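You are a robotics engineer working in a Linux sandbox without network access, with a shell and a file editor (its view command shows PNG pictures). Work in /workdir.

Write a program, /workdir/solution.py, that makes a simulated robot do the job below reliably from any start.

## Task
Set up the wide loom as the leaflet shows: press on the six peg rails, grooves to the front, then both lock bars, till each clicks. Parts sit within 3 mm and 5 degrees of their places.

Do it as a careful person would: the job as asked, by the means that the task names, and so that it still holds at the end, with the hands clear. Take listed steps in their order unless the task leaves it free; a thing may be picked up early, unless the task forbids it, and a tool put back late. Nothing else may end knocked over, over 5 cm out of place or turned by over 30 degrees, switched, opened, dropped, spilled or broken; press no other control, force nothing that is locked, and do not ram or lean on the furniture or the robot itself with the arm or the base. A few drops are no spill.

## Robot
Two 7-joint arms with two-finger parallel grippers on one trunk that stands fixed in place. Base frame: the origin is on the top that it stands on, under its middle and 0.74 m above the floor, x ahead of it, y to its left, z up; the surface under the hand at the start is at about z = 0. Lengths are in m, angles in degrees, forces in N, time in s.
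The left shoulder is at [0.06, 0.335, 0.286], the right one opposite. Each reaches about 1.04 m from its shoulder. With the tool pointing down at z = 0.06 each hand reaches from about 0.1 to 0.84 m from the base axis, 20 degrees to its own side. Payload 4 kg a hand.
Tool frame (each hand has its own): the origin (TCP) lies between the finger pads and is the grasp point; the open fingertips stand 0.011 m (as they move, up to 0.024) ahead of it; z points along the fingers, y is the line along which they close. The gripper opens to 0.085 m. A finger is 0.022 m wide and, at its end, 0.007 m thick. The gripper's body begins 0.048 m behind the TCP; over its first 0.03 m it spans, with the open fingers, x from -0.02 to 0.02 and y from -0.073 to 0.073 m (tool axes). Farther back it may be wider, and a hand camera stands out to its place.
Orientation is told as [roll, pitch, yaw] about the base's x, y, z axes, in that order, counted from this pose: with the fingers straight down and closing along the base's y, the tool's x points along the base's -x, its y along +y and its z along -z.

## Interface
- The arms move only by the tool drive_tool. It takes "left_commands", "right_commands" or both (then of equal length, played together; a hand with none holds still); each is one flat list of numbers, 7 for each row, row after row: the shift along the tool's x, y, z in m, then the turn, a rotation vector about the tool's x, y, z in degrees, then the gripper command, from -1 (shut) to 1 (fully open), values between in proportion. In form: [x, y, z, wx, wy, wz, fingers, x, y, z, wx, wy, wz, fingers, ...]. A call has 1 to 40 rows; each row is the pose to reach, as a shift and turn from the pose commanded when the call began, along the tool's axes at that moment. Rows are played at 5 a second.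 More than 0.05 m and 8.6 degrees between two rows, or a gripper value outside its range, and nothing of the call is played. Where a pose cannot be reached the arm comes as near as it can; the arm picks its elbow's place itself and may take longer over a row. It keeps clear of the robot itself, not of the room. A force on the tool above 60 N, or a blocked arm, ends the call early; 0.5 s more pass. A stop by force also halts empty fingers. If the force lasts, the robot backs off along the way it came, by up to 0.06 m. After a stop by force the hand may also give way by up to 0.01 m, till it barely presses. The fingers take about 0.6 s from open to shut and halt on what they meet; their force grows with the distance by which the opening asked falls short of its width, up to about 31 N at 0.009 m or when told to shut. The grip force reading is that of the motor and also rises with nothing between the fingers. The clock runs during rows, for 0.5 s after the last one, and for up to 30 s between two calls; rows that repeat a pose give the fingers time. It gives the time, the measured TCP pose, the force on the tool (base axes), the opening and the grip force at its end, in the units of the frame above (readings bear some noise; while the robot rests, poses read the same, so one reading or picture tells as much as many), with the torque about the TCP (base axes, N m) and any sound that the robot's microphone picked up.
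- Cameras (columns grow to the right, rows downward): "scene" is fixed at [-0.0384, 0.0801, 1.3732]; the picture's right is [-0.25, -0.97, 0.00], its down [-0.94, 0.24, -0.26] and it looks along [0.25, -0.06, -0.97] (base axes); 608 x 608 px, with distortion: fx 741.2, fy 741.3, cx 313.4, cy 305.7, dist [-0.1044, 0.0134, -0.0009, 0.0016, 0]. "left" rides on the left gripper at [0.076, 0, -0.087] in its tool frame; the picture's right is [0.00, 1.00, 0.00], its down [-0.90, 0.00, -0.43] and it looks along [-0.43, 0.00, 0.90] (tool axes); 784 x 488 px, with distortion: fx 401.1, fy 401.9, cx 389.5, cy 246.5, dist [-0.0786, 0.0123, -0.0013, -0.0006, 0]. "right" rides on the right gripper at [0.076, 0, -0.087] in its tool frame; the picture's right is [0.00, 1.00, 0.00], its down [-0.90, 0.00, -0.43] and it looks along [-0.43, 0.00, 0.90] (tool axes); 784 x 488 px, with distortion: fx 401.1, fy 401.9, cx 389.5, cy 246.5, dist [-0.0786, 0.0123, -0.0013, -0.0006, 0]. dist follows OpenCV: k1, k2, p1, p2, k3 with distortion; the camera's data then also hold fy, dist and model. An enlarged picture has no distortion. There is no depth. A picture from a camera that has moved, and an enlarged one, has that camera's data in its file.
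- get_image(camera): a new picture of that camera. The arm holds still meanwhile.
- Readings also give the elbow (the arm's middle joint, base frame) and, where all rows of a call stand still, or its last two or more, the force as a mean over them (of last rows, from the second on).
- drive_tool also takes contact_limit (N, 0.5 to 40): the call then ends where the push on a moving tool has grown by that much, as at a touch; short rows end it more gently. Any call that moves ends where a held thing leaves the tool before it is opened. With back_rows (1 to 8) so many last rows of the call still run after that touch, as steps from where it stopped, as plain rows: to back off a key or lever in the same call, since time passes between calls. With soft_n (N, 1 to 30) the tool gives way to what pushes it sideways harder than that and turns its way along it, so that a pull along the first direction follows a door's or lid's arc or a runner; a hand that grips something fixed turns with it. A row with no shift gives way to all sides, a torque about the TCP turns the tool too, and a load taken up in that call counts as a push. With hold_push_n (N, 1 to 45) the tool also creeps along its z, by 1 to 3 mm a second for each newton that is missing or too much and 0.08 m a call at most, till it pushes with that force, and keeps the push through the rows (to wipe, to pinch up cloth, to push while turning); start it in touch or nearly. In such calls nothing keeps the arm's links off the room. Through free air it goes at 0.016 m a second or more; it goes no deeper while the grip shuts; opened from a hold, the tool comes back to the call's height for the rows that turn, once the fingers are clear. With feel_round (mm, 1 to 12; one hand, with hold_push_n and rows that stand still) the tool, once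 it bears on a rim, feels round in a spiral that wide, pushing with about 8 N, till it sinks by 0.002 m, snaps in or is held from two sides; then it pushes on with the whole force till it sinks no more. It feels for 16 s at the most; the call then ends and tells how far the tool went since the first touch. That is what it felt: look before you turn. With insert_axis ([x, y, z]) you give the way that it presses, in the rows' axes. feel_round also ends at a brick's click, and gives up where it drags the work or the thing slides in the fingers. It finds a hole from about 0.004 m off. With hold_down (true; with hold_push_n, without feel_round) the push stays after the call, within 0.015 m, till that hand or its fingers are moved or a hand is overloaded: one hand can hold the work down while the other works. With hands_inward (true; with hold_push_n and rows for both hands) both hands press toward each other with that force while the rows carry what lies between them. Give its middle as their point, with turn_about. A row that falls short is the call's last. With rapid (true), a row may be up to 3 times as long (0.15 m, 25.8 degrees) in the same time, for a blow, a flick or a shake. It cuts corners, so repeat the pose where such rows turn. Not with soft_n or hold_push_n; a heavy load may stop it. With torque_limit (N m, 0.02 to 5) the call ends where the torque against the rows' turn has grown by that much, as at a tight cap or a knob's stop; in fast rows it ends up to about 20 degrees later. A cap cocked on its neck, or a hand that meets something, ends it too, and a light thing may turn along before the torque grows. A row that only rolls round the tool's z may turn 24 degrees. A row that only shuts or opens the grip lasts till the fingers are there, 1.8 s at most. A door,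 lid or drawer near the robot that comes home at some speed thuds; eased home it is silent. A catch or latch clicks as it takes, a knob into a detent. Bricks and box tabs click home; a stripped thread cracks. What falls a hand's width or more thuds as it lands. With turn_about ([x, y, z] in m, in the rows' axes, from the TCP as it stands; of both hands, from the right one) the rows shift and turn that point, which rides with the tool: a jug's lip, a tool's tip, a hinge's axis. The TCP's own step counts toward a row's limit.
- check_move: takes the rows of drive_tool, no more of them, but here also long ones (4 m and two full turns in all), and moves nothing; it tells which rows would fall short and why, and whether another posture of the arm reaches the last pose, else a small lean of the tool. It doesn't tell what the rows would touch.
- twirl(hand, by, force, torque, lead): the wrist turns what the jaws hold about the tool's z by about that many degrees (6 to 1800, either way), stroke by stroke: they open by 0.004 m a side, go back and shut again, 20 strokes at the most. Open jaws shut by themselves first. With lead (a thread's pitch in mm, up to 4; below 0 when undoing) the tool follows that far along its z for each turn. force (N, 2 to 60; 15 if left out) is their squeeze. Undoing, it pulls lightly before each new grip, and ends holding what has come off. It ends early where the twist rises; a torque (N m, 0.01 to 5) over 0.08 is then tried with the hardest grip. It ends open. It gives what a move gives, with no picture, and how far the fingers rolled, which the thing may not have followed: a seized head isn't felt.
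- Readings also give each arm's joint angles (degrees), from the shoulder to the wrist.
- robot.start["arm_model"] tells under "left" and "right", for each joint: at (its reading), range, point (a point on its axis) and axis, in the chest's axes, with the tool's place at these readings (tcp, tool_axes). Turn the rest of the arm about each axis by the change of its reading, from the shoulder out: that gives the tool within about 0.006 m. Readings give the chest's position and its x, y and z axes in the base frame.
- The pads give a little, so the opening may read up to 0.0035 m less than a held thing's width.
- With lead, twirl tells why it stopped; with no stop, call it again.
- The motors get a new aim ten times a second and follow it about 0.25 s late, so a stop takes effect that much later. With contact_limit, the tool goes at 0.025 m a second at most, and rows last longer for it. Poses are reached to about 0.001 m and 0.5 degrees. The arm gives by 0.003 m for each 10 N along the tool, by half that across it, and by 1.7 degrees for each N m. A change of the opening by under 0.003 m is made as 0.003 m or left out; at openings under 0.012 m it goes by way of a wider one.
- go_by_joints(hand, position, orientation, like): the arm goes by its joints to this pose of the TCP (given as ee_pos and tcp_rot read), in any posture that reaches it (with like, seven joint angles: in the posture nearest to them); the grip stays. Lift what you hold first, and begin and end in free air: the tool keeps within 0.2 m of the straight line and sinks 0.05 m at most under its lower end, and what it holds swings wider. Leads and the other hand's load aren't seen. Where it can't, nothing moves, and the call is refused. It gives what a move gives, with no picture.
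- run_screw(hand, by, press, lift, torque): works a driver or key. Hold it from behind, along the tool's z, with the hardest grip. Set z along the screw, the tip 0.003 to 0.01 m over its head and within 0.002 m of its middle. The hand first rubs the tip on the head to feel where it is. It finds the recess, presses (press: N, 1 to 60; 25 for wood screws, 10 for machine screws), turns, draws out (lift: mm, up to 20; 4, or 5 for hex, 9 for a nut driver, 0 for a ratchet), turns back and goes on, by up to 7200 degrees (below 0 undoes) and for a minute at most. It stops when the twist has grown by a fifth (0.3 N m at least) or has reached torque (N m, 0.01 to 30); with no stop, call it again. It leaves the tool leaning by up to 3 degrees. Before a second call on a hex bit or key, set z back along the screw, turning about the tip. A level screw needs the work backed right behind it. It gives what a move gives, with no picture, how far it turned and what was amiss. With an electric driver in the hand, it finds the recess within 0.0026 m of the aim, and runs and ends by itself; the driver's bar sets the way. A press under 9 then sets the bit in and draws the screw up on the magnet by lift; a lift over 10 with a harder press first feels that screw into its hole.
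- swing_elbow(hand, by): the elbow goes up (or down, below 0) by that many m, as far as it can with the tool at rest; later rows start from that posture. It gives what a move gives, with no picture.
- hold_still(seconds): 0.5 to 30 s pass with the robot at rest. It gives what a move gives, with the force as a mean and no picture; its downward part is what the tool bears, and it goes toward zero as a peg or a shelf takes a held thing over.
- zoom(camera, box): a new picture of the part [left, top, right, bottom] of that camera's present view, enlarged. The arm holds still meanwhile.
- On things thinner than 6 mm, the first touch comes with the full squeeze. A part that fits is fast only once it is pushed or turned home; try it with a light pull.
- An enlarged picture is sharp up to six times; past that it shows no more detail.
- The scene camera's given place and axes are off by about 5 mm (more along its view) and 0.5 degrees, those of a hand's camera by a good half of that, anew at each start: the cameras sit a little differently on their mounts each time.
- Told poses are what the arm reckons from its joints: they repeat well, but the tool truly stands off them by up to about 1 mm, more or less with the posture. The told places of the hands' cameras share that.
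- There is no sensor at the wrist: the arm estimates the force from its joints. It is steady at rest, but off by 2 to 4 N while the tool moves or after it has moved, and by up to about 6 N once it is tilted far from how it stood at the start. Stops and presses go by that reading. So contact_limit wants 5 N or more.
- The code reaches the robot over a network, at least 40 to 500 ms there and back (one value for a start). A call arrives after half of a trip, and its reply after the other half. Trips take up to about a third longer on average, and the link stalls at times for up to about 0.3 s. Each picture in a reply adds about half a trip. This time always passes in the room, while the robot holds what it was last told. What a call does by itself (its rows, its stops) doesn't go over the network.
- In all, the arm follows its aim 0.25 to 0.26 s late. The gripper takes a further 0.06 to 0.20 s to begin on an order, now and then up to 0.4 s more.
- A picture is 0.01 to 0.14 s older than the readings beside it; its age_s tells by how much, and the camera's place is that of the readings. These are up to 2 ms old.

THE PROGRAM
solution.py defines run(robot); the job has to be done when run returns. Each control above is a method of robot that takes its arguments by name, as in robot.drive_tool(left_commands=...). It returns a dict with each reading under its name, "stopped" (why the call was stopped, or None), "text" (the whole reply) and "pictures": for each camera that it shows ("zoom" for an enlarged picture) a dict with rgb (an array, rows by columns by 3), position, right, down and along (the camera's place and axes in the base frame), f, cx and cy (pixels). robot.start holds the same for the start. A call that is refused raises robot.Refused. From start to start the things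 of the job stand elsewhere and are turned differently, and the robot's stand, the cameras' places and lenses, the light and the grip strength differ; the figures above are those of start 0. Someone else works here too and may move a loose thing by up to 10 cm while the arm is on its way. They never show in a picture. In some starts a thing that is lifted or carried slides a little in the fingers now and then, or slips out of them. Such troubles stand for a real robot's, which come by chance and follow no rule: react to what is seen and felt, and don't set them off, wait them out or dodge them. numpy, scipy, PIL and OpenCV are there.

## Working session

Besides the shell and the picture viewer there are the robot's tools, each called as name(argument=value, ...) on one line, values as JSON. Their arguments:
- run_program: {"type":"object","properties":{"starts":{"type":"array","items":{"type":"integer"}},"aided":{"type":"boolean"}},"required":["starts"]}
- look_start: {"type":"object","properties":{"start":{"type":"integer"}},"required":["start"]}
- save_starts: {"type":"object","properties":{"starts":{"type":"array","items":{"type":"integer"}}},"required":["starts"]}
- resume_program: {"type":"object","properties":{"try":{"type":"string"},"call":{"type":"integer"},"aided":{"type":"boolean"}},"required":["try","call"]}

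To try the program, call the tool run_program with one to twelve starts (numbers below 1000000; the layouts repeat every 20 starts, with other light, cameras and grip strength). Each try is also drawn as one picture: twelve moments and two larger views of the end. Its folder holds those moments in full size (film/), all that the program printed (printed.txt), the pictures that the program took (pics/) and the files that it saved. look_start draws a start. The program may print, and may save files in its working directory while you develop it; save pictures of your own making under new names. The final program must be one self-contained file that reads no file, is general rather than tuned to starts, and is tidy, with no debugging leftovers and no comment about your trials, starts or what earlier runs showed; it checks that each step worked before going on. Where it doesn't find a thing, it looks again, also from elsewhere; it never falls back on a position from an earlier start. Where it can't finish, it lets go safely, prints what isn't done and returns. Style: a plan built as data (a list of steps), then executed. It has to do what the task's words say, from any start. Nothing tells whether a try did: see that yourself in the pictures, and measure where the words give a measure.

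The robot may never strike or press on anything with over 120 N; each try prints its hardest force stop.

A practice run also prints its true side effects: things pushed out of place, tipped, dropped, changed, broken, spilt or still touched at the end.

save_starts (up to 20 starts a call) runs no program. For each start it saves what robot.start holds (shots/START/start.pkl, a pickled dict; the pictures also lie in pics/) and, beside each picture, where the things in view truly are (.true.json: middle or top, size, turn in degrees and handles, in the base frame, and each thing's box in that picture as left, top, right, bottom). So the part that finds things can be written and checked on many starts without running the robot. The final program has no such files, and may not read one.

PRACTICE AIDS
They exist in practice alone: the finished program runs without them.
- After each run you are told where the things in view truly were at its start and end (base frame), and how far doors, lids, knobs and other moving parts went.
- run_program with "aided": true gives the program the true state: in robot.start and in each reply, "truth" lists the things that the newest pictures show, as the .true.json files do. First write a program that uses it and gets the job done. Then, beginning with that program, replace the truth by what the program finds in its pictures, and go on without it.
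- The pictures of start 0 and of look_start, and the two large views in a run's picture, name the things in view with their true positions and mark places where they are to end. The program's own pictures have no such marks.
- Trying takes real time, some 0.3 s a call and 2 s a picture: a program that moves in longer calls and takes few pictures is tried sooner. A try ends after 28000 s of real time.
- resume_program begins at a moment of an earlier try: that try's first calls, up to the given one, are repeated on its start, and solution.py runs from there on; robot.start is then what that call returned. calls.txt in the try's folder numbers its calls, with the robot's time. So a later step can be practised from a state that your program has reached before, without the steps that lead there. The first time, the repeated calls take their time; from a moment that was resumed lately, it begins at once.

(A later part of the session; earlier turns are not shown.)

```bash
cd /workdir && cat src/f_job.py
```

```text
# ---------------------------------------------------------------- the job

NARROW = 0.024          # opening that leaves the hand camera a free view to both sides
GROOVE_PROOF = 25.0     # evidence needed for a rail's direction
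PRESS_IN_HAND, PRESS_ON_TOP = 28.0, 38.0    # newtons
ALL_ROUND = range(0, 360, 30)
TRIES = 12


class Job:
    """What is known of the plate and the parts, and the steps that work on them."""

    def __init__(self, robot):
        self.robot = robot
        self.room = Room()
        self.arms = [Arm(robot, name, self.room) for name in ("right", "left")]
        self.scene_gains = white_balance(robot.start["pictures"]["scene"]["rgb"])
        self.plate = None
        self.boards = []
        self.loose = []
        self.seated = []
        self.spots = []     # level places on the boards where rails lay

    # ---- what is where

    def at_seat(self, seat):
        return Part(seat.colour, self.plate @ seat.pose)

    def parts(self, but=None):
        """The seated and the loose parts."""
        return ([self.at_seat(seat) for seat in self.seated if seat is not but]
                + [part for part in self.loose if part is not but])

    def loom_shape(self):
        return PLATE + [solid for seat in self.seated for solid in moved(KINDS[seat.colour].shape, seat.pose)]

    def obstacles(self, but, with_supports=True):
        boxes = [(self.plate, hull) for hull in PLATE_HULLS]
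        boxes += [(part.pose, hull) for part in self.parts(but) for hull in part.kind.hulls]
        if with_supports:
            boxes += [(np.eye(4), TABLE_HULL)] + [(board, BOARD_HULL) for board in self.boards]
            if but.snag is not None:
                boxes.append((shift(z=but.snag - but.pose[2, 3]) @ levelled(but.pose), SNAG_HULL))
        return Boxes(boxes)

    def bodies(self, colour=None):
        """Convex pieces of the known parts, or of those of one colour."""
        return [piece for part in self.parts() if colour in (None, part.colour)
                for piece in pieces(part.kind.shape, part.pose)]

    def clear_view(self, view, part, but=None):
        """A view without the other parts that may hide a part or blend into it."""
        level = part.lowest + 0.005
        return view.without([piece for other in self.parts(but or part) for piece in pieces(other.kind.shape, other.pose)
                             if other.colour == part.colour or piece[:, 2].max() > level])

    def on_loom(self, part):
        return Boxes([(self.plate, OVER_PLATE)]).clearance(part.points) < 0

    def missing(self, colour):
        """How many parts of a colour are neither seated nor known to lie somewhere."""
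        return sum(seat.colour == colour for seat in SEATS) - sum(part.colour == colour for part in self.parts())

    def scene(self):
        return View(self.robot.get_image(camera="scene")["pictures"]["scene"], self.scene_gains)

    # ---- moving the hands about

    def park(self, arm):
        if not arm.parked:
            arm.rise_to(0.13)
            arm.settle_at(arm.rest_pose(), NARROW if arm.load is None else None)
            arm.parked = True

    def use(self, arm):
        """Get the other arm out of the way and this one above everything."""
        for other in self.arms:
            if other is not arm:
                self.park(other)
        arm.rise_to(0.085)

    def look_at(self, point, height, yaws=ALL_ROUND, aside=0.0, arms=None):
        """A view from a hand whose camera has a point in the free upper part of its picture; None if out of reach."""
        target, options = shift(*point[:2]), []
        for arm, yaw, extra, lean in itertools.product(arms or self.arms, yaws, (0, 0.04, 0.08), (0, 10, 20)):
            pose = pointing_down((0, 0, height + extra), yaw) @ shift(x=0.36 * (height + extra + 0.07) - 0.076)
            pose = shift(*turn("z", yaws[0])[:3, 1] * aside) @ pose
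            outward = turn("z", heading(target[:3, 3] - arm.chain.shoulder))
            pose = target @ outward @ turn("y", lean) @ inverse(outward) @ pose
            turning = abs(wrap(yaw - heading(-arm.pose[:3, 0])))
            options.append((20 * extra + 0.03 * lean + 0.3 * arm.parked + 0.003 * turning
                            + 2 * np.linalg.norm(arm.chain.reach(pose)), arm, pose))
        best = (np.inf, None, None)
        for cost, arm, pose in sorted(options, key=lambda option: option[0]):
            if cost < best[0]:
                best = min(best, (cost + arm.strain(pose), arm, pose), key=lambda option: option[0])
        _, arm, pose = best
        if arm is None:
            return None
        self.use(arm)
        arm.move(pose, NARROW if arm.load is None else None)
        return arm.look()

    # ---- finding the plate and the parts

    def see_plate(self, view):
        """Update the plate's pose from a view; tells whether it was found."""
        shape = self.loom_shape()
        result = None
        if self.plate is not None:
            view = view.without([piece for part in self.loose for piece in pieces(part.kind.shape, part.pose)])
            flat = levelled(self.plate)
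            flat[2, 3] = PLATE_TOP
            result = fit(shape, [view], flat, spread([5, 5, 1], [0.25, 0.25, 2]))
        if result is None or not result.holds(0.7, 150):
            others = [r for r in (result, find_plate(view, shape)) if r is not None and r.holds(0.6, 150)]
            result = min(others, key=lambda r: r.misfit, default=None)
        log('plate', result, result and result.pose)
        if result is not None:
            self.plate = result.pose
        return result is not None

    def seek_plate(self, arms=None):
        """Look for the plate where it was, where the scene camera shows mint, and then all over."""
        def places():
            if self.plate is not None:
                yield self.plate[:2, 3]
            patch = mint_patch(self.scene())
            if patch is not None:
                yield patch.mean(0)
            yield from ((0.30, y) for y in (0.1, -0.1, 0.3))

        for place, height in ((p, h) for p in places() for h in (0.18, 0.26)):
            view = self.look_at(place, height, arms=arms)
            if view is None:
                continue
            for arm in arms or ():
                if arm.load is not None:
                    view = view.without(pieces(arm.load.kind.shape, arm.pose @ arm.load.pose), 6)
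            if self.see_plate(view):
                return view
        raise Trouble("the plate is nowhere to be seen")

    def take_stock(self, view):
        """Strike off loose parts that are gone from a view, and add those that are new in it."""
        for part in list(self.loose):
            result = fit(part.kind.shape, [self.clear_view(view, part)], part.pose, spread([3, 3, 2], [1, 4, 2]), (6, 3, 2))
            if result.points > 100 and not result.holds(0.55):
                self.loose.remove(part)
        for colour in KINDS:
            arrows = pieces([solid for solid in PLATE if solid.colour == colour], self.plate)
            for strip in strips(view, colour, self.bodies(colour) + arrows):
                part = identify(view.without(self.bodies(colour)), colour, strip)
                if part is None:
                    continue
                clear = self.clear_view(view, part)
                result = fit(part.kind.shape, [clear], part.pose, ANYHOW, (5, 3, 2))
                log('new', colour, result, result.pose)
                if result.holds(0.72, 120):
                    self.loose.append(Part(colour, result.pose, stray=bool(self.spots)))
                    settle(self.loose[-1], [clear])

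    def search(self, colour):
        """Look round until every loose part of a colour is accounted for."""
        def places():
            if self.room.lost_at is not None:
                yield self.room.lost_at, 0.18, ALL_ROUND
            for arm in self.arms:
                self.park(arm)
            hints = [strip for strip in strips(self.scene(), colour, self.bodies(colour))
                     if strip[0][0] < self.room.front + 0.03 and strip[2] > 0.06]
            for middle, angle, _ in sorted(hints, key=lambda s: abs(s[2] - KINDS[colour].length))[:3]:
                yield middle, 0.15, (angle + 90, angle - 90)
                yield middle, 0.15, (angle, angle + 180)
            for yaws in ((180, 150, 210), (90, -90)):
                for aside in (0.0, -0.2, 0.2, -0.36, 0.36):
                    yield (0.30, self.plate[1, 3] + aside), 0.22, yaws

        for place, height, yaws in places():
            view = self.look_at(place, height, yaws)
            if view is not None:
                self.see_plate(view)
                self.take_stock(view)
            if self.missing(colour) <= 0:
                break
        self.room.lost_at = None

    def examine(self, part):
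        """Measure a part from both sides and, for an upright rail, tell which way its grooves face."""
        kind, views, evidence, misses = part.kind, [], 0.0, 0
        axis = heading(part.pose[:3, 1])
        for aside, yaws in ((0.11, (axis, axis + 180)), (-0.11, (axis, axis + 180)),
                            (0.0, (axis + 90,)), (0.0, (axis - 90,)), (0.0, (axis + 45, axis - 135))):
            view = self.look_at(part.pose[:3, 3], 0.11 + max(part.lowest, LEVELS[1]), yaws, aside)
            if view is None:
                continue
            view = self.clear_view(view, part)
            result = refit(part, views[-1:] + [view])
            log('examining', result, inverse(part.pose) @ result.pose)
            if result.holds(0.6):
                views.append(view)
                part.pose = result.pose
            elif result.points > 80:
                misses += 1
                if misses > 1 or result.match < 0.35:
                    self.loose.remove(part)
                    self.room.lost_at = part.pose[:3, 3]
                    raise Trouble(f"a {part.colour} part is no longer where it was")
            needs_front = kind.has_front and part.side == 0
            evidence = sum(groove_evidence(kind, view, part.pose) for view in views if needs_front)
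            if len(views) >= 2 and (abs(evidence) > GROOVE_PROOF or not needs_front):
                break
        if not views:
            raise Trouble(f"no hand can get a view of a {part.colour} part")
        part.pose = fit(kind.shape, views[-2:], part.pose @ FLIPS[int(evidence < 0)], ANYHOW, (4, 3, 2)).pose
        settle(part, views[-2:])
        log('examined', part.colour, len(views), round(evidence), part.pose)

    # ---- taking and putting down

    def see_load(self, arm):
        """Measure how the part sits in the fingers; returns the view with that part left out."""
        kind, view = arm.load.kind, arm.look()
        held = arm.pose @ arm.load.pose
        clear = [self.clear_view(view, Part(arm.load.colour, held))]
        result = fit(kind.shape, clear, held, spread([1.5, 6, 2], [3, 0.2, 1]), (30, 12, 5, 3, 2))
        slide = to_twist(inverse(held) @ result.pose)
        if not result.holds(0.8) or np.abs(slide).max() > 0.05 or np.abs(slide[:3]).max() > 0.004:
            for pitch, along in itertools.product((0, -10, 10, -22, 22), (0, -0.012, 0.012)):
                other = fit(kind.shape, clear, held @ shift(y=along) @ turn("x", pitch),
                            spread([2, 8, 4], [5, 1, 2]), (40, 20, 10, 5, 3, 2))
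                if other.points > 80 and other.misfit < result.misfit - 0.08:
                    result = other
        log('load', result, inverse(held) @ result.pose, arm.opening)
        if not result.holds(0.55, 60):
            raise Trouble(f"the {arm.load.colour} part is not in the fingers as it was taken")
        arm.load.pose = inverse(arm.pose) @ result.pose
        return view.without(pieces(kind.shape, result.pose), 3)

    def pick(self, part, transfer):
        """Look once more from close by, grip the part and lift it."""
        arm, grip = transfer.arm, transfer.grip
        self.use(arm)
        above = shift(z=0.05) @ part.pose @ grip.pose
        arm.settle_at(shift(z=max(0.09 - above[2, 3], 0)) @ above, grip.opening)
        result = fit(part.kind.shape, [self.clear_view(arm.look(), part)], part.pose, ON_LEVEL)
        log('pick', arm.name, result, inverse(part.pose) @ result.pose, grip.pose, grip.width, grip.cost, transfer.cost)
        if result.points > 60:
            if result.match < 0.55 or np.linalg.norm(result.pose[:3, 3] - part.pose[:3, 3]) > 0.006:
                arm.shunned.append(part.pose @ grip.pose)
                raise Trouble(f"a {part.colour} part is not under the hand as expected")
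            part.pose = result.pose
        goal = part.pose @ grip.pose
        arm.slide(shift(z=0.03) @ goal)
        if arm.lower(goal) > 0.003:
            part.snag = apply(arm.pose, hand_points(grip.opening))[:, 2].min()
            raise Trouble("the fingers met something on the way down")
        arm.grip(0)
        log('grip', arm.opening, arm.pose[:3, 3] - goal[:3, 3], arm.force)
        if arm.opening < 0.004 or abs(arm.opening - grip.width) > grip.slack:
            arm.shunned.append(goal)
            raise Trouble(f"the fingers did not close on the {part.colour} part as planned")
        self.loose.remove(part)
        arm.load = Part(part.colour, inverse(grip.pose))
        arm.rise_to(arm.pose[2, 3] + max(CARRY_HEIGHT - part.lowest, 0.04), step=0.015)

    def release(self, arm, margin):
        """Open a little and draw the fingers out along themselves."""
        self.room.lost_at = (arm.pose @ arm.load.pose)[:3, 3]
        arm.load = None
        arm.grip(arm.opening + margin)
        arm.slide(arm.pose @ shift(z=-0.045), 0.012)
        arm.rise_to(0.09)

    def put_down(self, arm, goal, margin=0.010):
        """Carry the held part to a free place and leave it there."""
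        tool = goal @ inverse(arm.load.pose)
        arm.move(shift(z=CARRY_HEIGHT - LEVELS[1]) @ tool)
        arm.lower(shift(z=0.0007) @ tool)
        self.release(arm, margin)

    def free_spots(self, part, roll):
        """(pose, cost) of the places on the boards where a part fits, resting with a roll about its length."""
        kind, spots = part.kind, [(spot, 1.0) for spot in self.spots]
        if abs(part.pose[2, 1]) < 1e-3 and abs(part.lowest - LEVELS[1]) < 1e-3:
            middle = apply(part.pose, [0, 0, kind.height / 2])
            spots.append((shift(*middle[:2], LEVELS[1]) @ rigid(levelled(part.pose)[:3, :3]), 0.0))
        rolled = turn("y", roll) @ shift(z=-kind.height / 2)
        rolled = shift(z=-Part(part.colour, rolled).lowest) @ rolled
        obstacles, goals = self.obstacles(part, with_supports=False), []
        for (spot, cost), flip, across, along in itertools.product(
                spots, FLIPS, (0, -0.012, 0.012, -0.024, 0.024), (0, 0.02)):
            goal = spot @ flip @ shift(across, along) @ rolled
            gap = obstacles.clearance(apply(goal, kind.points))
            if gap > 0.006:
                goals.append((goal, cost + 20 * (abs(across) + abs(along)) + 150 * max(0.022 - gap, 0)))
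        return goals

    def stand_up(self, part):
        """Take a part that lies on its side by its pegs or handle and tip it onto its foot, if there is room."""
        goals = self.free_spots(part, np.sign(part.side) * (90 - STAND_UP_SWING))
        transfer = best_transfer(self.arms, part.pose, lengthwise_grips(part), goals, self.obstacles(part), 8)
        if transfer is not None:
            print(f"standing up a {part.colour} part")
            self.pick(part, transfer)
            self.put_down(transfer.arm, transfer.goal, 0.005)
        return transfer is not None

    def shift_part(self, part):
        """Take a part however it lies and put it down flat at another free place."""
        goals = [(goal, cost) for goal, cost in self.free_spots(part, np.clip(part.side, -145, 145))
                 if np.linalg.norm((goal - part.pose)[:2, 3]) > 0.03]
        if abs(part.side) == 90:
            next_grip = next(lengthwise_grips(part)).pose
            goals = [(goal, cost + min(5, *(arm.strain(goal @ next_grip) for arm in self.arms))) for goal, cost in goals]
        transfer = best_transfer(self.arms, part.pose, rough_grips(part), goals, self.obstacles(part), 30)
        if transfer is None:
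            part.snag = None
            raise Trouble(f"no hand can get hold of a {part.colour} part")
        print(f"moving a {part.colour} part to a better place")
        self.pick(part, transfer)
        self.put_down(transfer.arm, transfer.goal)

    def let_go(self):
        """After trouble: put down whatever a hand still holds, and lift the hands clear."""
        for arm, gently in itertools.product(self.arms, (True, False)):
            try:
                if arm.load is None and arm.asked_opening == 0 and arm.pose[2, 3] < 0.08:
                    arm.grip(arm.opening + 0.008)
                elif arm.load is not None:
                    arm.rise_to(0.13)
                    part = Part(arm.load.colour, arm.pose @ arm.load.pose)
                    goals = [(goal, cost + arm.strain(goal @ inverse(arm.load.pose)))
                             for goal, cost in self.free_spots(part, np.clip(part.side, -145, 145))]
                    goal, cost = min(goals, key=lambda g: g[1], default=(None, np.inf))
                    if gently and np.isfinite(cost):
                        self.put_down(arm, goal)
                    else:
                        arm.lower(shift(z=-part.lowest) @ arm.pose)
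                        self.release(arm, 0.010)
                arm.rise_to(0.10)
            except Trouble as trouble:
                print(f"while letting go: {trouble}")

    # ---- pressing on

    def plan_seating(self, part, seat):
        goals = [(self.plate @ seat.pose @ flip, 0.0) for flip in FLIPS[:1 if part.kind.has_front else 2]]
        return best_transfer(self.arms, part.pose, upright_grips(part.kind), goals, self.obstacles(part), 12)

    def choose_part(self, seat):
        """The part to deal with next: one that is in the way or astray, else by the shortest ways to the seats."""
        parts = [part for part in self.loose if part.colour == seat.colour]
        first = [part for part in self.loose if self.on_loom(part)] or [part for part in parts if part.stray]
        if first:
            return max(first, key=lambda part: part.pose[2, 3])
        if not parts:
            raise Trouble(f"no loose {seat.colour} part is to be seen")
        seats = [seat] + [s for s in SEATS if s.colour == seat.colour and s is not seat and s not in self.seated]
        places = [self.at_seat(s).pose[:3, 3] for s in seats]

        def way(part, place):
            shoulder = min((arm.chain.shoulder for arm in self.arms), key=lambda s: abs(s[1] - part.pose[1, 3]))
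            cramped = max(0.28 - np.linalg.norm((place - shoulder)[:2]), 0)
            return np.sum((part.pose[:3, 3] - place) ** 2) + 2 * cramped

        return min(itertools.permutations(parts),
                   key=lambda order: sum(way(part, place) for part, place in zip(order, places)))[0]

    def fetch(self, seat):
        """Bring a part for a seat above it, setting parts right first if need be; returns the arm that holds it."""
        for _ in range(5):
            if self.missing(seat.colour) > 0:
                self.search(seat.colour)
            part = self.choose_part(seat)
            self.examine(part)
            ready = part.colour == seat.colour and tilt(part.pose) < 20
            transfer = self.plan_seating(part, seat) if ready else None
            if transfer is not None:
                self.pick(part, transfer)
                transfer.arm.move(shift(z=CARRY_HEIGHT - transfer.goal[2, 3]) @ transfer.goal @ transfer.grip.pose)
                return transfer.arm
            if not (abs(part.pose[2, 0]) > 0.9 and self.stand_up(part)):
                self.shift_part(part)
            self.search(part.colour)
        raise Trouble(f"a {seat.colour} part could not be set upright within reach")

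    def line_up(self, arm, seat):
        """Bring the held part just above its seat, going by pictures that show both; returns its height."""
        kind = arm.load.kind
        for number in range(10):
            view = self.see_load(arm)
            if not self.see_plate(view):
                self.seek_plate([arm])
            held, goal = arm.pose @ arm.load.pose, self.at_seat(seat).pose
            if not kind.has_front and held[:3, 1] @ goal[:3, 1] < 0:
                goal = goal @ END_FOR_END
            ends = apply(inverse(goal) @ held, [[0, -kind.length / 2, 0], [0, kind.length / 2, 0]])
            off = np.abs(np.r_[ends[:, 0], ends[:, 1].mean()]).max()
            log('line up', round(off * 1e3, 2), inverse(goal) @ held)
            if off < 0.001 + 0.0001 * number and np.abs(ends[:, 2] - kind.hover).max() < 0.004:
                return ends[:, 2].mean()
            tool = goal @ inverse(arm.load.pose)
            if not np.isfinite(arm.strain(tool)):
                raise Trouble(f"the {seat.name} is out of reach with this grip")
            if off > 0.008 or ends[:, 2].mean() > CARRY_HEIGHT:
                arm.rise_to(arm.pose[2, 3] + CARRY_HEIGHT - held[2, 3])
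                arm.move(shift(z=CARRY_HEIGHT - goal[2, 3]) @ tool)
            elif arm.lower(shift(z=kind.hover) @ tool) > 0.004:
                arm.rise_to(arm.pose[2, 3] + 0.012)
        raise Trouble(f"the {seat.name} could not be lined up")

    def push_home(self, seat):
        """Press with shut fingertips on a part that stands in its seat; tells whether it stands there."""
        part = self.at_seat(seat)
        top = part.pose @ shift(0, part.kind.press_place, part.kind.height)
        options = [(arm, pinch(top @ flip, 0, 0, 0, lean), 0.1 * abs(lean) + 0.3 * arm.parked)
                   for arm in self.arms for flip in FLIPS for lean in LEANS]
        arm, tool, _ = min(options, key=lambda option: option[0].strain(option[1]) + option[2])
        self.use(arm)
        arm.move(shift(z=0.05) @ tool, 0)
        result = fit(part.kind.shape, [self.clear_view(arm.look(), part, seat)], part.pose, spread([3, 3, 3], [2, 3, 2]))
        off = to_twist(inverse(part.pose) @ result.pose)
        log('push', result, inverse(part.pose) @ result.pose)
        if result.points > 60 and (result.match < 0.55 or np.abs(off[:2]).max() > 0.003 or tilt(result.pose) > 10):
            return False
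        arm.slide(shift(z=0.012) @ tool, 0.012)
        arm.press(0.012, 0.0015, PRESS_ON_TOP)
        arm.rise_to(0.10)
        return True

    # ---- the steps of the plan

    def calibrate(self, name):
        """Find a hand camera's mounting error by viewing the plate from four sides."""
        arm = next(arm for arm in self.arms if arm.name == name)
        self.seek_plate([arm])
        sightings = []
        facing = heading(self.plate[:3, 3] - arm.chain.shoulder) + 180
        for swing, height, aside in ((-105, 0.16, 0.04), (-35, 0.13, -0.04), (35, 0.17, 0.04), (105, 0.14, -0.04)):
            view = self.look_at(self.plate[:3, 3], height, [facing + swing], aside, [arm])
            result = view and fit(self.loom_shape(), [view], self.plate, spread([10, 10, 8], [1, 1, 2]), (24, 12, 6, 3, 2))
            if result and not result.holds(0.7, 150):
                result = find_plate(view, self.loom_shape())
            if result:
                log('sighting', result)
                sightings.append((view.told, inverse(view.pose) @ result.pose))
        if len(sightings) < 3:
            raise Trouble(f"the {name} camera got too few views of the plate")
        mount_error, plate, disagreement = solve_mount(sightings)
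        log('mount', name, mount_error, plate, disagreement * 1e3)
        if disagreement > 0.0025:
            raise Trouble(f"the {name} camera's views of the plate disagree")
        arm.mount_error, self.plate = mount_error, plate

    def survey(self, name):
        """Note the parts and their board on one hand's side of the plate."""
        arm, views = next(arm for arm in self.arms if arm.name == name), []
        for aside in (0.16, 0.36):
            view = self.look_at((0.33, self.plate[1, 3] + arm.side * aside), 0.24, (180, 150, 210), arms=[arm])
            if view is not None:
                self.take_stock(view)
                views.append(view)
        board = find_board(views, [part for part in self.loose if arm.side * (part.pose - self.plate)[1, 3] > 0])
        if board is not None:
            self.boards.append(board)

    def count_parts(self):
        """Make sure that every part is found, and note the room that they mark out."""
        for colour in KINDS:
            if self.missing(colour) > 0:
                self.search(colour)
            if self.missing(colour) > 0:
                raise Trouble(f"a {colour} part is nowhere to be seen")
        places = np.array([part.pose[:3, 3] for part in self.loose])
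        self.room.front = max(self.room.front, places[:, 0].max() + 0.03)
        self.room.right = min(self.room.right, places[places[:, 1] < self.plate[1, 3], 1].mean() - 0.36)
        self.arms[0].parked = False
        self.spots = [shift(z=LEVELS[1] - part.pose[2, 3]) @ levelled(part.pose)
                      for part in self.loose if part.kind.has_front]

    def press_on(self, seat):
        """Fetch a part of the seat's colour and press it down until it clicks."""
        if seat in self.seated:
            return
        arm = self.fetch(seat)
        clicks = self.room.clicks
        try:
            arm.press(self.line_up(arm, seat), 0.0015, PRESS_IN_HAND)
            if self.room.clicks <= clicks:
                arm.rise_to(arm.pose[2, 3] + arm.load.kind.hover, step=0.004)
                arm.press(self.line_up(arm, seat), 0.003, PRESS_IN_HAND)
            self.release(arm, 0.006)
            if self.room.clicks <= clicks:
                self.push_home(seat)
        finally:
            if self.room.clicks > clicks:
                self.room.clicks, self.room.lost_at = clicks + 1, None
                self.seated.append(seat)
                print(f"{seat.name}: clicked home")
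        if seat not in self.seated:
            raise Trouble(f"the {seat.name} did not click")

    def secure(self, seats):
        """If a part was heard to pop out, find it among some seats and press it home again."""
        for seat in seats:
            if seat in self.seated and self.room.clicks < len(self.seated) and not self.push_home(seat):
                self.seated.remove(seat)
                self.room.lost_at = self.at_seat(seat).pose[:3, 3]
            self.press_on(seat)

    def inspect(self):
        """Measure every part against its place on the plate."""
        view = self.seek_plate()
        for seat in SEATS:
            part = self.at_seat(seat)
            result = fit(part.kind.shape, [self.clear_view(view, part, seat)], part.pose, spread([2, 2, 1], [1, 1, 2]), (6, 3, 2))
            off = to_twist(inverse(part.pose) @ result.pose)
            gap, angle = np.linalg.norm(off[:3]), np.degrees(np.linalg.norm(off[3:]))
            verdict = "in place" if result.holds(0.55, 40) and gap < 0.003 and angle < 5 else "NOT confirmed"
            print(f"{seat.name}: {verdict} ({gap / MM:.1f} mm, {angle:.1f} degrees off)")

    def clear_hands(self):
        for arm in self.arms:
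            self.park(arm)


RAIL_SEATS = [seat for colour in ("pink", "blue") for seat in SEATS if seat.colour == colour]
BAR_SEATS = [seat for seat in SEATS if seat.colour == "purple"]
PLAN = [
    ("calibrate the right camera", Job.calibrate, "right"),
    ("survey the right side", Job.survey, "right"),
    ("calibrate the left camera", Job.calibrate, "left"),
    ("survey the left side", Job.survey, "left"),
    ("count the parts", Job.count_parts),
    *((f"press on the {seat.name}", Job.press_on, seat) for seat in RAIL_SEATS),
    ("make sure that the rails hold", Job.secure, RAIL_SEATS),
    *((f"press on the {seat.name}", Job.press_on, seat) for seat in BAR_SEATS),
    ("make sure that the lock bars hold", Job.secure, BAR_SEATS),
    ("inspect the loom", Job.inspect),
    ("clear the hands", Job.clear_hands),
]


def run(robot):
    job = Job(robot)
    for number, (name, action, *arguments) in enumerate(PLAN):
        for _ in range(TRIES):
            try:
                action(job, *arguments)
                for arm in job.arms:
                    arm.shunned.clear()
                break
            except Trouble as trouble:
                print(f"{name}: {trouble}")
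                job.let_go()
        else:
            print("Not done: " + "; ".join(step[0] for step in PLAN[number:]))
            return
    print("The loom is set up.")
```

```bash
cd /workdir && cat src/b_vision.py src/c_find.py
```

```text
# ---------------------------------------------------------------- pictures

# In the plane of redness and blueness: hue, chroma of the full colour, strictness about the hue.
TINTS = {"pink": (20, 0.16, 1.0), "purple": (60, 0.20, 1.0), "blue": (114, 0.22, 0.75),
         "mint": (196, 0.05, 0.4), "wood": (315, 0.08, 0.6)}


def fingertip_reach(opening):
    """How far the fingertips stand ahead of the TCP."""
    return 0.024 - 0.013 * ((opening / 2 - 0.005) / 0.0375) ** 2


def white_balance(rgb):
    """Channel gains that make the pale table top neutral."""
    pixels = rgb.reshape(-1, 3)[::7].astype(float)
    high, low = pixels.max(1), pixels.min(1)
    pale = pixels[(high - low < 0.3 * high) & (low > 70) & (high < 250)]
    return 1 / np.median(pale / pale[:, 1:2], axis=0) if len(pale) > 100 else np.ones(3)


def lookup(image, pixels, how=cv2.INTER_NEAREST):
    image = image.view(np.uint8) if image.dtype == bool else image
    return cv2.remap(image, pixels[..., 0].astype(np.float32), pixels[..., 1].astype(np.float32), how)


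class View:
    """An undistorted picture with its camera's pose, its colour masks and its usable area."""

    def __init__(self, picture, gains, mount_error=np.eye(4)):
        left, _, right = np.linalg.svd(np.c_[picture["right"], picture["down"], picture["along"]])
        self.told = rigid(left @ right, picture["position"])
        self.pose = self.told @ mount_error
        border = 24
        height, width = picture["rgb"].shape[:2]
        self.focal = np.array([picture["f"], picture.get("fy", picture["f"])], float)
        self.centre = np.array([picture["cx"], picture["cy"]], float) + border
        raw, flat = ([[self.focal[0], 0, c[0]], [0, self.focal[1], c[1]], [0, 0, 1]]
                     for c in (self.centre - border, self.centre))
        us, vs = cv2.initUndistortRectifyMap(
            np.array(raw), np.array(picture.get("dist", np.zeros(5)), float), None, np.array(flat),
            (width + 2 * border, height + 2 * border), cv2.CV_32FC1)
        self.rgb = cv2.remap((picture["rgb"] * gains).astype(np.float32), us, vs, cv2.INTER_LINEAR)
        self.usable = (us > 1) & (us < width - 2) & (vs > 1) & (vs < height - 2)

        red, green, blue = cv2.split(cv2.GaussianBlur(self.rgb, (0, 0), 0.7))
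        total = red + green + blue + 30
        redness, blueness = (red - green) / total, (blue - green) / total
        self.strength = {}
        for colour, (hue, chroma, strictness) in TINTS.items():
            cos, sin = np.cos(np.radians(hue)), np.sin(np.radians(hue))
            along, across = cos * redness + sin * blueness, cos * blueness - sin * redness
            self.strength[colour] = np.clip((along - strictness * np.abs(across)) / chroma, 0, 1).astype(np.float32)
        self.strength["grey"] = np.clip(1 - 1.3 * self.strength["mint"] - self.strength["pink"]
                                        - self.strength["blue"] - self.strength["purple"], 0, 1)

    def mask(self, colour):
        return self.strength[colour] > 0.55

    def project(self, points):
        """Pixels and depths of points given in the base frame."""
        local = apply(inverse(self.pose), points)
        depth = np.maximum(local[..., 2], 1e-3)
        return local[..., :2] / depth[..., None] * self.focal + self.centre, depth

    def on_level(self, pixels, height):
        """Where the rays through some pixels meet a level plane."""
        rays = np.c_[(pixels - self.centre) / self.focal, np.ones(len(pixels))] @ self.pose[:3, :3].T
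        return self.pose[:3, 3] + rays * (height - self.pose[2, 3]) / np.minimum(rays[:, 2:], -1e-3)

    def paint(self, pieces):
        """Mask of the area that some convex pieces (base frame) cover."""
        mask = np.zeros(self.usable.shape, np.uint8)
        for corners in pieces:
            pixels, depth = self.project(corners)
            if depth.min() > 0.01:
                hull = cv2.convexHull(np.round(pixels * 8).astype(np.int32))
                cv2.fillConvexPoly(mask, hull, 1, shift=3)
        return mask > 0

    def without(self, pieces, margin=2):
        """The same view with the area of some convex pieces left out."""
        rest, kernel = copy.copy(self), np.ones((2 * margin + 1,) * 2, np.uint8)
        rest.usable = self.usable & (cv2.dilate(self.paint(pieces).view(np.uint8), kernel) == 0)
        return rest

    def without_fingers(self, tool, opening):
        tip, inner = fingertip_reach(opening) / MM, opening / 2 / MM
        pieces = []
        for side in (-1, 1):
            def section(half_width, near, far, z):
                return block((-half_width, half_width), (side * near, side * far), (z,))
            knuckle = section(15, inner + 4, inner + 23, tip - 38)
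            pieces += [np.vstack([section(11.5, inner, inner + 9, tip + 0.5),
                                  section(11.5, inner, inner + 18, tip - 38)]),
                       np.vstack([knuckle, section(20, 8, 74, -55)])]
        return self.without([apply(tool, piece) for piece in pieces])


# ---------------------------------------------------------------- fitting a shape to pictures

def outline(view, shape, pose, gap=2.5):
    """Visible points of a shape's outline: own-frame place, pixel, outward normal and solid."""
    hulls, found = [], []
    for index, solid in enumerate(shape):
        pixels, depth = view.project(apply(pose, solid.corners))
        if depth.min() < 0.02:
            continue
        first = cv2.convexHull(pixels.astype(np.float32), returnPoints=False).ravel()
        second = np.roll(first, -1)
        side = pixels[second] - pixels[first]
        length = np.linalg.norm(side, axis=1) + 1e-9
        normal = np.c_[side[:, 1], -side[:, 0]] / length[:, None]
        hulls.append((index, normal, (normal * pixels[first]).sum(1)))
        ends = np.cumsum(length)
        along = np.arange(gap / 2, ends[-1], gap * (1 if solid.layer else 2))
        edge = np.searchsorted(ends, along)
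        a, b = first[edge], second[edge]
        share = 1 - (ends[edge] - along) / length[edge]
        in_space = share * depth[a] / (share * depth[a] + (1 - share) * depth[b])
        found.append(np.c_[solid.corners[a] + in_space[:, None] * (solid.corners[b] - solid.corners[a]),
                           pixels[a] + share[:, None] * side[edge], normal[edge],
                           np.full(len(edge), index)])
    found = np.vstack(found + [np.zeros((0, 8))])
    found = found[((found[:, 3:5] > 0) & (found[:, 3:5] < view.usable.shape[::-1])).all(1)]
    if len(found):
        found = found[lookup(view.usable, found[None, :, 3:5])[0] > 0]
    owner = found[:, 7].astype(int)
    layers = np.array([solid.layer for solid in shape])
    seen = np.ones(len(found), bool)
    for index, normal, offset in hulls:
        below = (owner != index) & (layers[owner] <= layers[index])
        for out in (1.0, 3.0):
            seen &= ~(below & ((found[:, 3:5] + out * found[:, 5:7]) @ normal.T < offset + 0.5).all(1))
    return found[seen, :3], found[seen, 3:5], found[seen, 5:7], owner[seen]


def edge_offsets(view, pixels, normals, colours, reach):
    """Distance along each normal to the nearest place where the colour ends (nan if none)."""
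    steps = np.arange(-reach - 3, reach + 3.01, 0.5)
    lines = pixels[:, None] + steps[None, :, None] * normals[:, None]
    strength = np.zeros(lines.shape[:2])
    for colour in set(colours):
        strength[colours == colour] = lookup(view.strength[colour], lines[colours == colour], cv2.INTER_LINEAR)
    usable = lookup(view.usable, lines) > 0
    total = np.c_[np.zeros(len(lines)), np.cumsum(strength, 1)]
    k = np.arange(6, len(steps) - 6)
    before, after = (total[:, k + 1] - total[:, k - 3]) / 4, (total[:, k + 5] - total[:, k + 1]) / 4
    drop = before - after
    is_end = ((drop > 0.2) & (after < 0.6 * before) & (drop >= maximum_filter1d(drop, 7, axis=1))
              & usable[:, k - 6] & usable[:, k + 6])
    offsets = steps[k[np.where(is_end, np.abs(steps[k]), 1e3).argmin(1)]] + 0.25
    for _ in range(3):
        across = offsets[:, None] + np.linspace(-2.25, 2.25, 10)
        profile = lookup(view.rgb, pixels[:, None] + across[..., None] * normals[:, None], cv2.INTER_LINEAR)
        outer = profile[:, -2:].mean(1)
        contrast = profile[:, :2].mean(1) - outer
        cover = np.einsum("nkc,nc->nk", profile[:, 2:-2] - outer[:, None], contrast)
        offsets += 0.5 * np.clip(cover / ((contrast ** 2).sum(1)[:, None] + 1), 0, 1).sum(1) - 1.5
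    return np.where(is_end.any(1), offsets, np.nan)


def edge_terms(view, shape, pose, reach):
    """Edge offsets, their derivatives by a twist of the shape, and their weights.

    A part's lower edges count less: the glossy sides above them mirror what it stands on.
    """
    points, pixels, normals, owner = outline(view, shape, pose)
    if not len(points):
        return np.zeros(0), np.zeros((0, 6)), np.zeros(0)
    offsets = edge_offsets(view, pixels, normals, np.array([s.colour for s in shape])[owner], reach)
    relative = inverse(view.pose) @ pose
    local = apply(relative, points)
    slope = normals * view.focal / local[:, 2:]
    slope = np.c_[slope, -(slope * local[:, :2]).sum(1) / local[:, 2]] @ relative[:3, :3]
    soles = np.array([(s.corners @ pose[2, :3]).min() if s.layer > 1 else -np.inf for s in shape])
    weights = np.array([s.weight for s in shape])[owner] * np.where(points @ pose[2, :3] < soles[owner] + MM, 0.35, 1)
    return offsets, np.c_[slope, np.cross(points, slope)], weights


@dataclass
class Fit:
    pose: np.ndarray
    match: float    # share of the outline that lies on an edge of its colour, in the worst view
    misfit: float   # mean capped square of the edge offsets
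    points: int

    def holds(self, match=0.6, points=80):
        return self.match >= match and self.points >= points


def fit(shape, views, guess, error, reaches=(10, 5, 3, 2), tolerance=1.5):
    """Move a shape from a guessed pose until its outline lies on the pictures' edges.

    A seventh unknown takes up how much the lens fattens or thins every outline.
    """
    to_level = np.eye(7)
    to_level[:3, :3] = to_level[3:6, 3:6] = (inverse(levelled(guess)) @ guess)[:3, :3]
    stiffness = to_level.T @ np.diag(np.r_[error, 0.25] ** -2.0) @ to_level
    pose = guess
    for reach in reaches:
        offsets, slopes, weights = map(np.concatenate, zip(*(edge_terms(v, shape, pose, reach) for v in views)))
        hit = np.isfinite(offsets)
        offsets, slopes, weights = offsets[hit], np.c_[slopes[hit], np.ones(hit.sum())], weights[hit]
        away, step = np.r_[to_twist(inverse(guess) @ pose), 0], np.zeros(7)
        for scale in (reach, reach / 2, reach / 4, reach / 4):
            trust = weights ** 2 / (1 + ((offsets - slopes @ step) / scale) ** 2) / 2
            step = np.linalg.solve((slopes.T * trust) @ slopes + stiffness,
                                   (slopes.T * trust) @ offsets - stiffness @ away)
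        pose = pose @ from_twist(step[:6])
    terms = [edge_terms(view, shape, pose, 3) for view in views]
    terms = [(np.fmin(np.abs(offsets), tolerance), weights) for offsets, _, weights in terms if len(offsets) >= 30]
    if not terms:
        return Fit(pose, 0.0, np.inf, 0)
    gaps, weights = map(np.concatenate, zip(*terms))
    match = min(np.average(g < tolerance, weights=w) for g, w in terms)
    return Fit(pose, match, np.average(gaps ** 2, weights=weights), len(gaps))


# ---------------------------------------------------------------- finding things

ON_LEVEL = spread([6, 6, 0.2], [0.15, 0.3, 4])
ANYHOW = spread([10, 10, 10], [4, 25, 5])
CELL = 0.002
TABLE_GRID = np.stack(np.meshgrid(np.arange(0.04, 0.60, CELL), np.arange(-0.66, 0.82, CELL), [PLATE_TOP],
                                  indexing="ij"), axis=-1)[:, :, 0]


def patches(view, mask, least_area, bridge=0.0):
    """Patches of a mask, joined across gaps, as points on the plate's level; largest first."""
    top_view = lookup(mask & view.usable, np.clip(view.project(TABLE_GRID)[0], -1, 9999))
    top_view = cv2.morphologyEx(top_view, cv2.MORPH_OPEN, np.ones((2, 2), np.uint8))
    disc = cv2.getStructuringElement(cv2.MORPH_ELLIPSE, (2 * int(bridge / CELL / 2) + 1,) * 2)
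    labels = cv2.connectedComponents(cv2.dilate(top_view, disc))[1] * top_view
    areas = np.bincount(labels.ravel()) * CELL ** 2
    return [TABLE_GRID[labels == i][:, :2] for i in np.argsort(-areas) if i and areas[i] >= least_area]


def strips(view, colour, known=()):
    """Straight, narrow stretches of a colour outside some known pieces: (middle, heading, length)."""
    explained = cv2.dilate(view.paint(known).view(np.uint8), np.ones((7, 7), np.uint8)) > 0
    joined = cv2.morphologyEx(view.mask(colour).view(np.uint8), cv2.MORPH_CLOSE, np.ones((3, 3), np.uint8)) > 0
    angles = np.radians(np.arange(0, 180, 2))
    normals = np.c_[-np.sin(angles), np.cos(angles)]
    found = []
    for points in patches(view, joined & ~explained, 3e-4, 0.032):
        for _ in range(4):
            if len(points) * CELL ** 2 < 3e-4:
                break
            across = (points - points.mean(0)) @ normals.T
            bins = np.arange(-0.2, 0.2, CELL)
            fill = np.array([np.convolve(np.histogram(a, bins)[0], [1, 2, 3, 3, 3, 2, 1], "same") for a in across.T])
            best, place = np.unravel_index(fill.argmax(), fill.shape)
            off = np.abs(across[:, best] - bins[place] - CELL / 2)
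            core = points[off < 0.010]
            axis = np.linalg.svd(core - core.mean(0), full_matrices=False)[2][0]
            low, high = np.percentile((core - core.mean(0)) @ axis, [0.5, 99.5])
            if high - low > 0.04 and np.sum((off > 0.018) & (off < 0.028)) < 0.35 * len(core):
                found.append((np.r_[core.mean(0) + axis * (low + high) / 2, PLATE_TOP], heading(axis), high - low))
            points = points[off > 0.020]
    return found


def identify(view, colour, strip):
    """The part, lying on any side, that best explains a strip; None if there is none."""
    kind = KINDS[colour]
    middle, angle, length = strip
    axis, spare = turn("z", angle)[:3, 0], (kind.length - length) / 2
    middles = [middle] if abs(spare) < 0.012 else [middle + spare * axis, middle - spare * axis]
    if spare < -0.005:
        middles.append(middle + (view.pose[:3, 3] - middle) * (1 - kind.length / length))
    best = None
    for rolls in ((0, 90, -90), (45, -45, 180, 135, -135)):
        for place, roll in itertools.product(middles, rolls):
            guess = shift(*place) @ turn("z", angle - 90) @ turn("y", roll) @ shift(z=-0.006)
            result = fit(kind.shape, [view], guess, ANYHOW, (14, 8, 5, 3, 2))
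            plausible = -0.006 < Part(colour, result.pose).lowest < 0.055 and abs(result.pose[2, 1]) < 0.5
            if plausible and result.holds(0.55, 120) and (best is None or result.misfit < best.misfit):
                best = result
        if best is not None and best.holds(0.88):
            break
    return best and Part(colour, best.pose)


def refit(part, views):
    """The best fit of a part near its place, starting from how it was seen and from lying flat on each level."""
    middle = apply(part.pose, [0, 0, 0.006])
    guesses = [shift(*middle[:2], level + 0.006) @ rigid(levelled(part.pose)[:3, :3]) @ turn("y", roll) @ shift(z=-0.006)
               for level in LEVELS for roll in (0, 90, -90)]
    results = [fit(part.kind.shape, views, guess, ANYHOW, (12, 8, 5, 3, 2)) for guess in [part.pose] + guesses]
    return min(results, key=lambda result: result.misfit + 0.1 * (result.pose[2, 2] < 0.95))


def settle(part, views):
    """Put a part's pose flat on its support if that is how it rests."""
    pose, side = part.pose, part.side
    if abs(pose[2, 1]) < 0.025 and abs(part.roll - side) < 7 and abs(side) < 180:
        for level in LEVELS:
            height = level + (part.kind.width / 2 if side else 0)
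            if abs(pose[2, 3] - height) < 0.003:
                flat = shift(z=height - pose[2, 3]) @ levelled(pose) @ turn("y", side)
                refined = levelled(fit(part.kind.shape, views, flat, ON_LEVEL, (5, 3, 2)).pose)
                part.pose = shift(z=height - refined[2, 3]) @ refined @ turn("y", side)


def groove_evidence(kind, view, pose):
    """How much better a rail fits a view as posed than end for end (the pegs are cut open at the front)."""
    posed, other = (fit(kind.shape, [view], p, spread([2, 2, 1], [0.5, 3, 1]), (3, 2, 2))
                    for p in (pose, pose @ END_FOR_END))
    return (other.misfit - posed.misfit) * posed.points if posed.holds() or other.holds() else 0.0


def mint_patch(view):
    """Points of the plate's top in a view, or None."""
    found = patches(view, view.mask("mint"), 2e-4)
    if not found or sum(map(len, found)) * CELL ** 2 < 0.006:
        return None
    middle = found[0].mean(0)
    return np.vstack([p for p in found if np.linalg.norm(p.mean(0) - middle) < 0.13])


def find_plate(view, shape):
    """The best fit of the plate to a view, trying every turn at every corner of the mint patch."""
    points = mint_patch(view)
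    if points is None:
        return None
    corners = cv2.boxPoints(cv2.minAreaRect((points / MM).astype(np.float32))) * MM
    angle, middle = heading(corners[1] - corners[0]), corners.mean(0)
    guesses = []
    for quarter, corner in itertools.product(range(4), corners):
        frame = turn("z", angle + 90 * quarter)
        own = np.sign((corner - middle) @ frame[:2, :2]) * [0.11, 0.10]
        guess = shift(*(corner - frame[:2, :2] @ own), PLATE_TOP) @ frame
        if all(np.abs(guess - other).max() > 0.006 for other in guesses):
            guesses.append(guess)
    best = min((fit(shape, [view], guess, spread([10, 10, 5], [0.5, 0.5, 4]), (20, 12, 6, 3, 2)) for guess in guesses),
               key=lambda result: result.misfit)
    return best if best.holds(0.6, 150) else None


def find_board(views, parts):
    """The pose of the board that some parts lie on, or None."""
    rails = [part for part in parts if part.kind.has_front]
    if not rails or not views:
        return None
    middle = np.mean([part.pose[:2, 3] for part in parts], axis=0)
    guesses = [shift(*middle, LEVELS[1]) @ rigid(levelled(rail.pose)[:3, :3]) @ shift(across)
               for rail in rails for across in (-0.02, 0.02)]
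    best = min((fit(BOARD, views, guess, spread([30, 30, 0.2], [0.1, 0.1, 6]), (40, 40, 20, 10, 5, 3), 3)
                for guess in guesses), key=lambda result: result.misfit)
    log('board', best, best.pose)
    return shift(z=LEVELS[1] - best.pose[2, 3]) @ levelled(best.pose) if best.holds(0.6) else None


def solve_mount(sightings):
    """A hand camera's mounting error from (told camera pose, plate in the camera's frame) pairs.

    Returns the error, the plate's pose and the largest disagreement between the sightings.
    """
    first = levelled(sightings[0][0] @ sightings[0][1])
    first[2, 3] = PLATE_TOP

    def unpack(x):
        return from_twist(x[:6]), first @ shift(x[6], x[7]) @ turn("z", np.degrees(x[8]))

    def gaps(x):
        mount, plate = unpack(x)
        return np.concatenate([apply(told @ mount @ seen, PLATE_CORNERS) - apply(plate, PLATE_CORNERS)
                               for told, seen in sightings]).ravel()

    prior = spread([4, 4, 4], [0.5, 0.5, 0.5])
    x = least_squares(lambda x: np.r_[gaps(x) / 0.0005, x[:6] / prior], np.zeros(9), x_scale=0.001).x
    return *unpack(x), np.abs(gaps(x)).max()
```

```bash
cd /workdir && cat dev/plan.py dev/log.py dev/ed.py dev/show.sh dev/t8.py; ls runs | tail -30
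```

```text
"""Offline: kinematic stand-in for the robot; plays every transfer from the true layout."""
from dbg import *
import pickle, time, solution
solution._quiet = True
class Fake:
    class Refused(Exception): pass
    def __init__(s, st):
        s.start = S = pickle.load(open(f'shots/{st}/start.pkl','rb'))
        chest = rigid(np.array(S['chest axes'],float).T, S['chest position'])
        s.ch = {n: Chain(S['arm_model'][n], chest) for n in ('left','right')}
        s.q = {n: np.array(S[n+'_joint angles'],float) for n in s.ch}
        s.ey = 9; s.nj = 0; s.njl = 0; s.short = 0; s.calls=0
    def reply(s):
        r = dict(clock=0, text='', stopped=None)
        for n,c in s.ch.items():
            p,j,_ = c.forward(s.q[n])
            r.update({n+'_ee_pos':p[:3,3], n+'_tcp_rot':Rotation.from_matrix((p@FINGERS_DOWN)[:3,:3]).as_euler('xyz',degrees=True), n+'_joint angles':s.q[n].copy(), n+'_ft_force':[0,0,0], n+'_gripper_width':0.012, n+'_elbow':j[3]})
        return r
    def drive_tool(s, **k):
        s.calls+=1
        n = 'left' if 'left_commands' in k else 'right'; c = s.ch[n]
        rows = np.reshape(k[n+'_commands'],(-1,7)); p0 = c.forward(s.q[n])[0]
        assert len(rows) <= 40
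        last = np.eye(4)
        for r in rows:
            t = from_twist(np.r_[r[:3], np.radians(r[3:6])]); d = to_twist(inverse(last)@t); last = t
            assert np.linalg.norm(d[:3]) < .05 and np.degrees(np.linalg.norm(d[3:])) < 8.6, d
            for _ in range(5):
                q = s.q[n] + c.correction(s.q[n], p0@t); s.q[n] = np.clip(q, *c.limits.T)
            s.short += np.abs(q-s.q[n]).max() > .1
            if n == 'right': s.ey = min(s.ey, *c.forward(s.q[n])[1][[3,5],1])
        return s.reply()
    def go_by_joints(s, hand, position, orientation, like):
        s.nj += 1; s.njl += any(a.load is not None for a in s.job.arms); s.q[hand] = np.array(like); return s.reply()
def setup(st):
    rob = Fake(st); job = rob.job = Job(rob)
    for a in job.arms: a.read(rob.reply())
    T = json.load(open(f'shots/{st}/pics/000_scene.true.json'))['things']
    for t in T:
        if 'size' not in t: continue
        fr = shift(*t['centre'][:2]) @ turn('z', t['yaw'])
        if 'plate' in t['name']: job.plate = shift(z=PLATE_TOP) @ fr
        elif 'board' in t['name']: job.boards.append(shift(z=.008) @ fr)
        elif 'bar' in t['name']: job.loose.append(Part('purple', shift(z=.008) @ fr @ turn('z', 90)))
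        elif 'rail' in t['name']:
            job.loose.append(Part(t['name'][:4], shift(z=.008) @ fr @ (shift(-SIDE*.0115, 0, .006) @ turn('y', SIDE*90) if t['tilt'] else np.eye(4))))
    job.count_parts()
    return rob, job
if __name__ == '__main__':
  for st in map(int, sys.argv[1:]) if sys.argv[1:] else range(20):
    for SIDE in (1,-1):
        rob, job = setup(st); out = []; t0 = time.time()
        if SIDE < 0 and all(p.side == 0 for p in job.loose): continue
        try:
          for seat in RAIL_SEATS + BAR_SEATS:
            part = job.choose_part(seat)
            for _ in range(3 * bool(part.side)):
                goals = job.free_spots(part, np.sign(part.side) * (90 - STAND_UP_SWING))
                tr = best_transfer(job.arms, part.pose, lengthwise_grips(part), goals, job.obstacles(part), 8)
                if tr is None:
                    job.pick = lambda p, t: (job.use(t.arm), t.arm.settle_at(shift(z=.06) @ p.pose @ t.grip.pose), t.arm.slide(p.pose @ t.grip.pose), setattr(t.arm, 'load', Part(p.colour, inverse(t.grip.pose))), t.arm.rise_to(.13), setattr(p, 'pose', t.goal), out.append('SHIFT(%s %.1f %s)' % (t.arm.name[0], t.cost, F(t.goal))))
                    job.shift_part(part); continue
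                arm = tr.arm; job.use(arm); arm.settle_at(shift(z=.06) @ part.pose @ tr.grip.pose); arm.slide(part.pose @ tr.grip.pose)
                arm.load = Part(part.colour, inverse(tr.grip.pose)); arm.rise_to(.127); job.put_down(arm, tr.goal)
                out.append('UP(%s %.1f %s->%s q%s)' % (arm.name[0], tr.cost, F(part.pose), F(tr.goal), arm.angles.round().astype(int).tolist()))
                part.pose = levelled(tr.goal); part.pose[2,3] = .008; break
            tr = job.plan_seating(part, seat)
            if tr is None: out.append('NONE'); job.loose.remove(part); job.seated.append(seat); continue
            arm = tr.arm; job.use(arm); arm.settle_at(shift(z=.06) @ part.pose @ tr.grip.pose); arm.slide(part.pose @ tr.grip.pose)
            arm.load = Part(part.colour, inverse(tr.grip.pose)); arm.rise_to(.13)
            arm.move(shift(z=CARRY_HEIGHT - tr.goal[2, 3]) @ tr.goal @ tr.grip.pose); arm.lower(tr.goal @ tr.grip.pose); job.release(arm, .006)
            job.loose.remove(part); job.seated.append(seat); out.append('%s%.1f' % (arm.name[0], tr.cost))
          job.clear_hands()
        except Trouble as e: out.append('TROUBLE %s' % e)
        sys.stdout.write('%d right %.2f ey %.2f joints %d/%d short %d t%.0f %s\n' % (st, job.room.right, rob.ey, rob.nj, rob.njl, rob.short, time.time()-t0, ' '.join(out)))


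import time as _t, warnings as _w
_w.simplefilter('ignore')
def _f(x):
    if isinstance(x, Fit): return f'[m{x.match:.2f} q{x.misfit:.2f} n{x.points}]'
    if isinstance(x, np.ndarray) and x.shape == (4, 4):
        e = Rotation.from_matrix(x[:3, :3]).as_euler('ZXY', degrees=True)
        return '<%.1f %.1f %.1f|y%.1f p%.1f r%.1f>' % (*(x[:3, 3] * 1e3), *e)
    if isinstance(x, np.ndarray): return str(np.round(x, 4).tolist())
    if isinstance(x, float): return '%.4g' % x
    return str(x)
_clock = [0, 0]; _elbow = [9, 9]
import builtins as _b
def _file(*a):
    if _clock[1]:
        with open('log.txt', 'a') as f: _b.print(*a, file=f)
    elif not _quiet: _b.print(*a)
_quiet = False
def log(*a): _file(' ', '%.0f#%d' % tuple(_clock), *map(_f, a))
def print(*a):
    _file(*a)
    if _clock[1] and not any(k in str(a[0]) for k in ('clicked home', ': in place')): _b.print(str(a[0])[:170], *a[1:])
_read = Arm.read
def _r(self, reply):
    _clock[0] = reply['clock']
    r = _read(self, reply)
    if 'hardest' in reply['text'] and not _elbow[2:]: _elbow.append('HARD'); log('HARD', reply['text'][-300:])
    if self.name == 'right': _elbow[0] = min(_elbow[0], reply['right_elbow'][1])
    _elbow[1] = min(_elbow[1], reply[self.name + '_elbow'][2])
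    extra = {k: v for k, v in reply.items() if not k.startswith(('left_', 'right_', 'chest', 'clock', 'text', 'pictures', 'truth', 'arm_model')) and v and "hardest" not in k and "joints allow" not in k and "stops so far" not in k and not k.startswith("stopped in")}
    if extra and extra != {'heard': 'snap'} or extra and 0: log('REPLY', self.name, extra, self.pose[:3, 3], self.angles)
    return r
Arm.read = _r
_run = run
def run(robot):
    class Count:
        Refused = robot.Refused
        start = robot.start
        def __getattr__(self, n):
            def call(**k):
                _clock[1] += 1
                return getattr(robot, n)(**k)
            return call
    _run(Count())
    print('cpu', round(_t.process_time(), 1), 'elbow', _elbow)
def sub(path, old, new, count=1):
    s = open(path).read()
    assert s.count(old) >= 1, (path, old)
    assert count != 1 or s.count(old) == 1, (path, old, s.count(old))
    open(path, 'w').write(s.replace(old, new))
def between(path, start, end, new):
    s = open(path).read()
    i = s.index(start); j = s.index(end, i) if end else len(s)
    open(path, 'w').write(s[:i] + new + s[j:])
A,B,C,D,P,J = ('/workdir/src/'+n+'.py' for n in 'a_geometry b_vision c_find d_arm e_plan f_job'.split())
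#!/bin/bash
# usage: show.sh run [from] [to]
f=$(find /workdir/runs/$1 -name log.txt | head -1); [ -z "$f" ] && f=/workdir/runs/$1/printed.txt
sed -e "s/, 'stopped in row[^}]*}/}/" -e 's/; the commanded pose[^}]*}/}/' -e 's/; the commanded pose.*)$/)/' $f | cut -c1-${W:-200} | sed -n "${2:-1},${3:-9999}p"
import plan
from plan import *
import builtins; print=builtins.print
def A(q): return 'None' if q is None else str(q.round().astype(int).tolist())
for st in map(int, sys.argv[1:]):
  for plan.SIDE in (1,-1):
    rob, job = setup(st)
    part = [p for p in job.loose if p.side][0]
    print('==', st, part.colour, F(part.pose), job.room.right, job.room.front)
    goals = job.free_spots(part, np.sign(part.side) * (90 - STAND_UP_SWING))
    grip = list(lengthwise_grips(part))[0]
    seen=set()
    for arm in job.arms:
        s = part.pose @ grip.pose
        print(arm.name, 'start', A(arm.chain.solve(s)), '%.1f' % arm.strain(s))
        for g,c in sorted(goals,key=lambda g:g[1]):
            key=(arm.name, round(g[1,3]/.06), g[0,1]>0)
            if key in seen: continue
            seen.add(key); t = g@grip.pose; L=shift(z=.089)
            print('   ', F(g), '%.1f'%c, A(arm.chain.solve(t)), '%.1f' % arm.strain(t), '%.1f' % arm.strain(L@t), arm.goes_in_one(L@s, L@t))
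002_start0
003_start0
004_start0
005_start0
006_start0
007_start0
007_start1
007_start3
008_start1
009_start1
010_start1
011_start0
012_start0
012_start1
012_start3
013_start10
013_start13
013_start15
013_start17
013_start2
013_start6
014_start0
```

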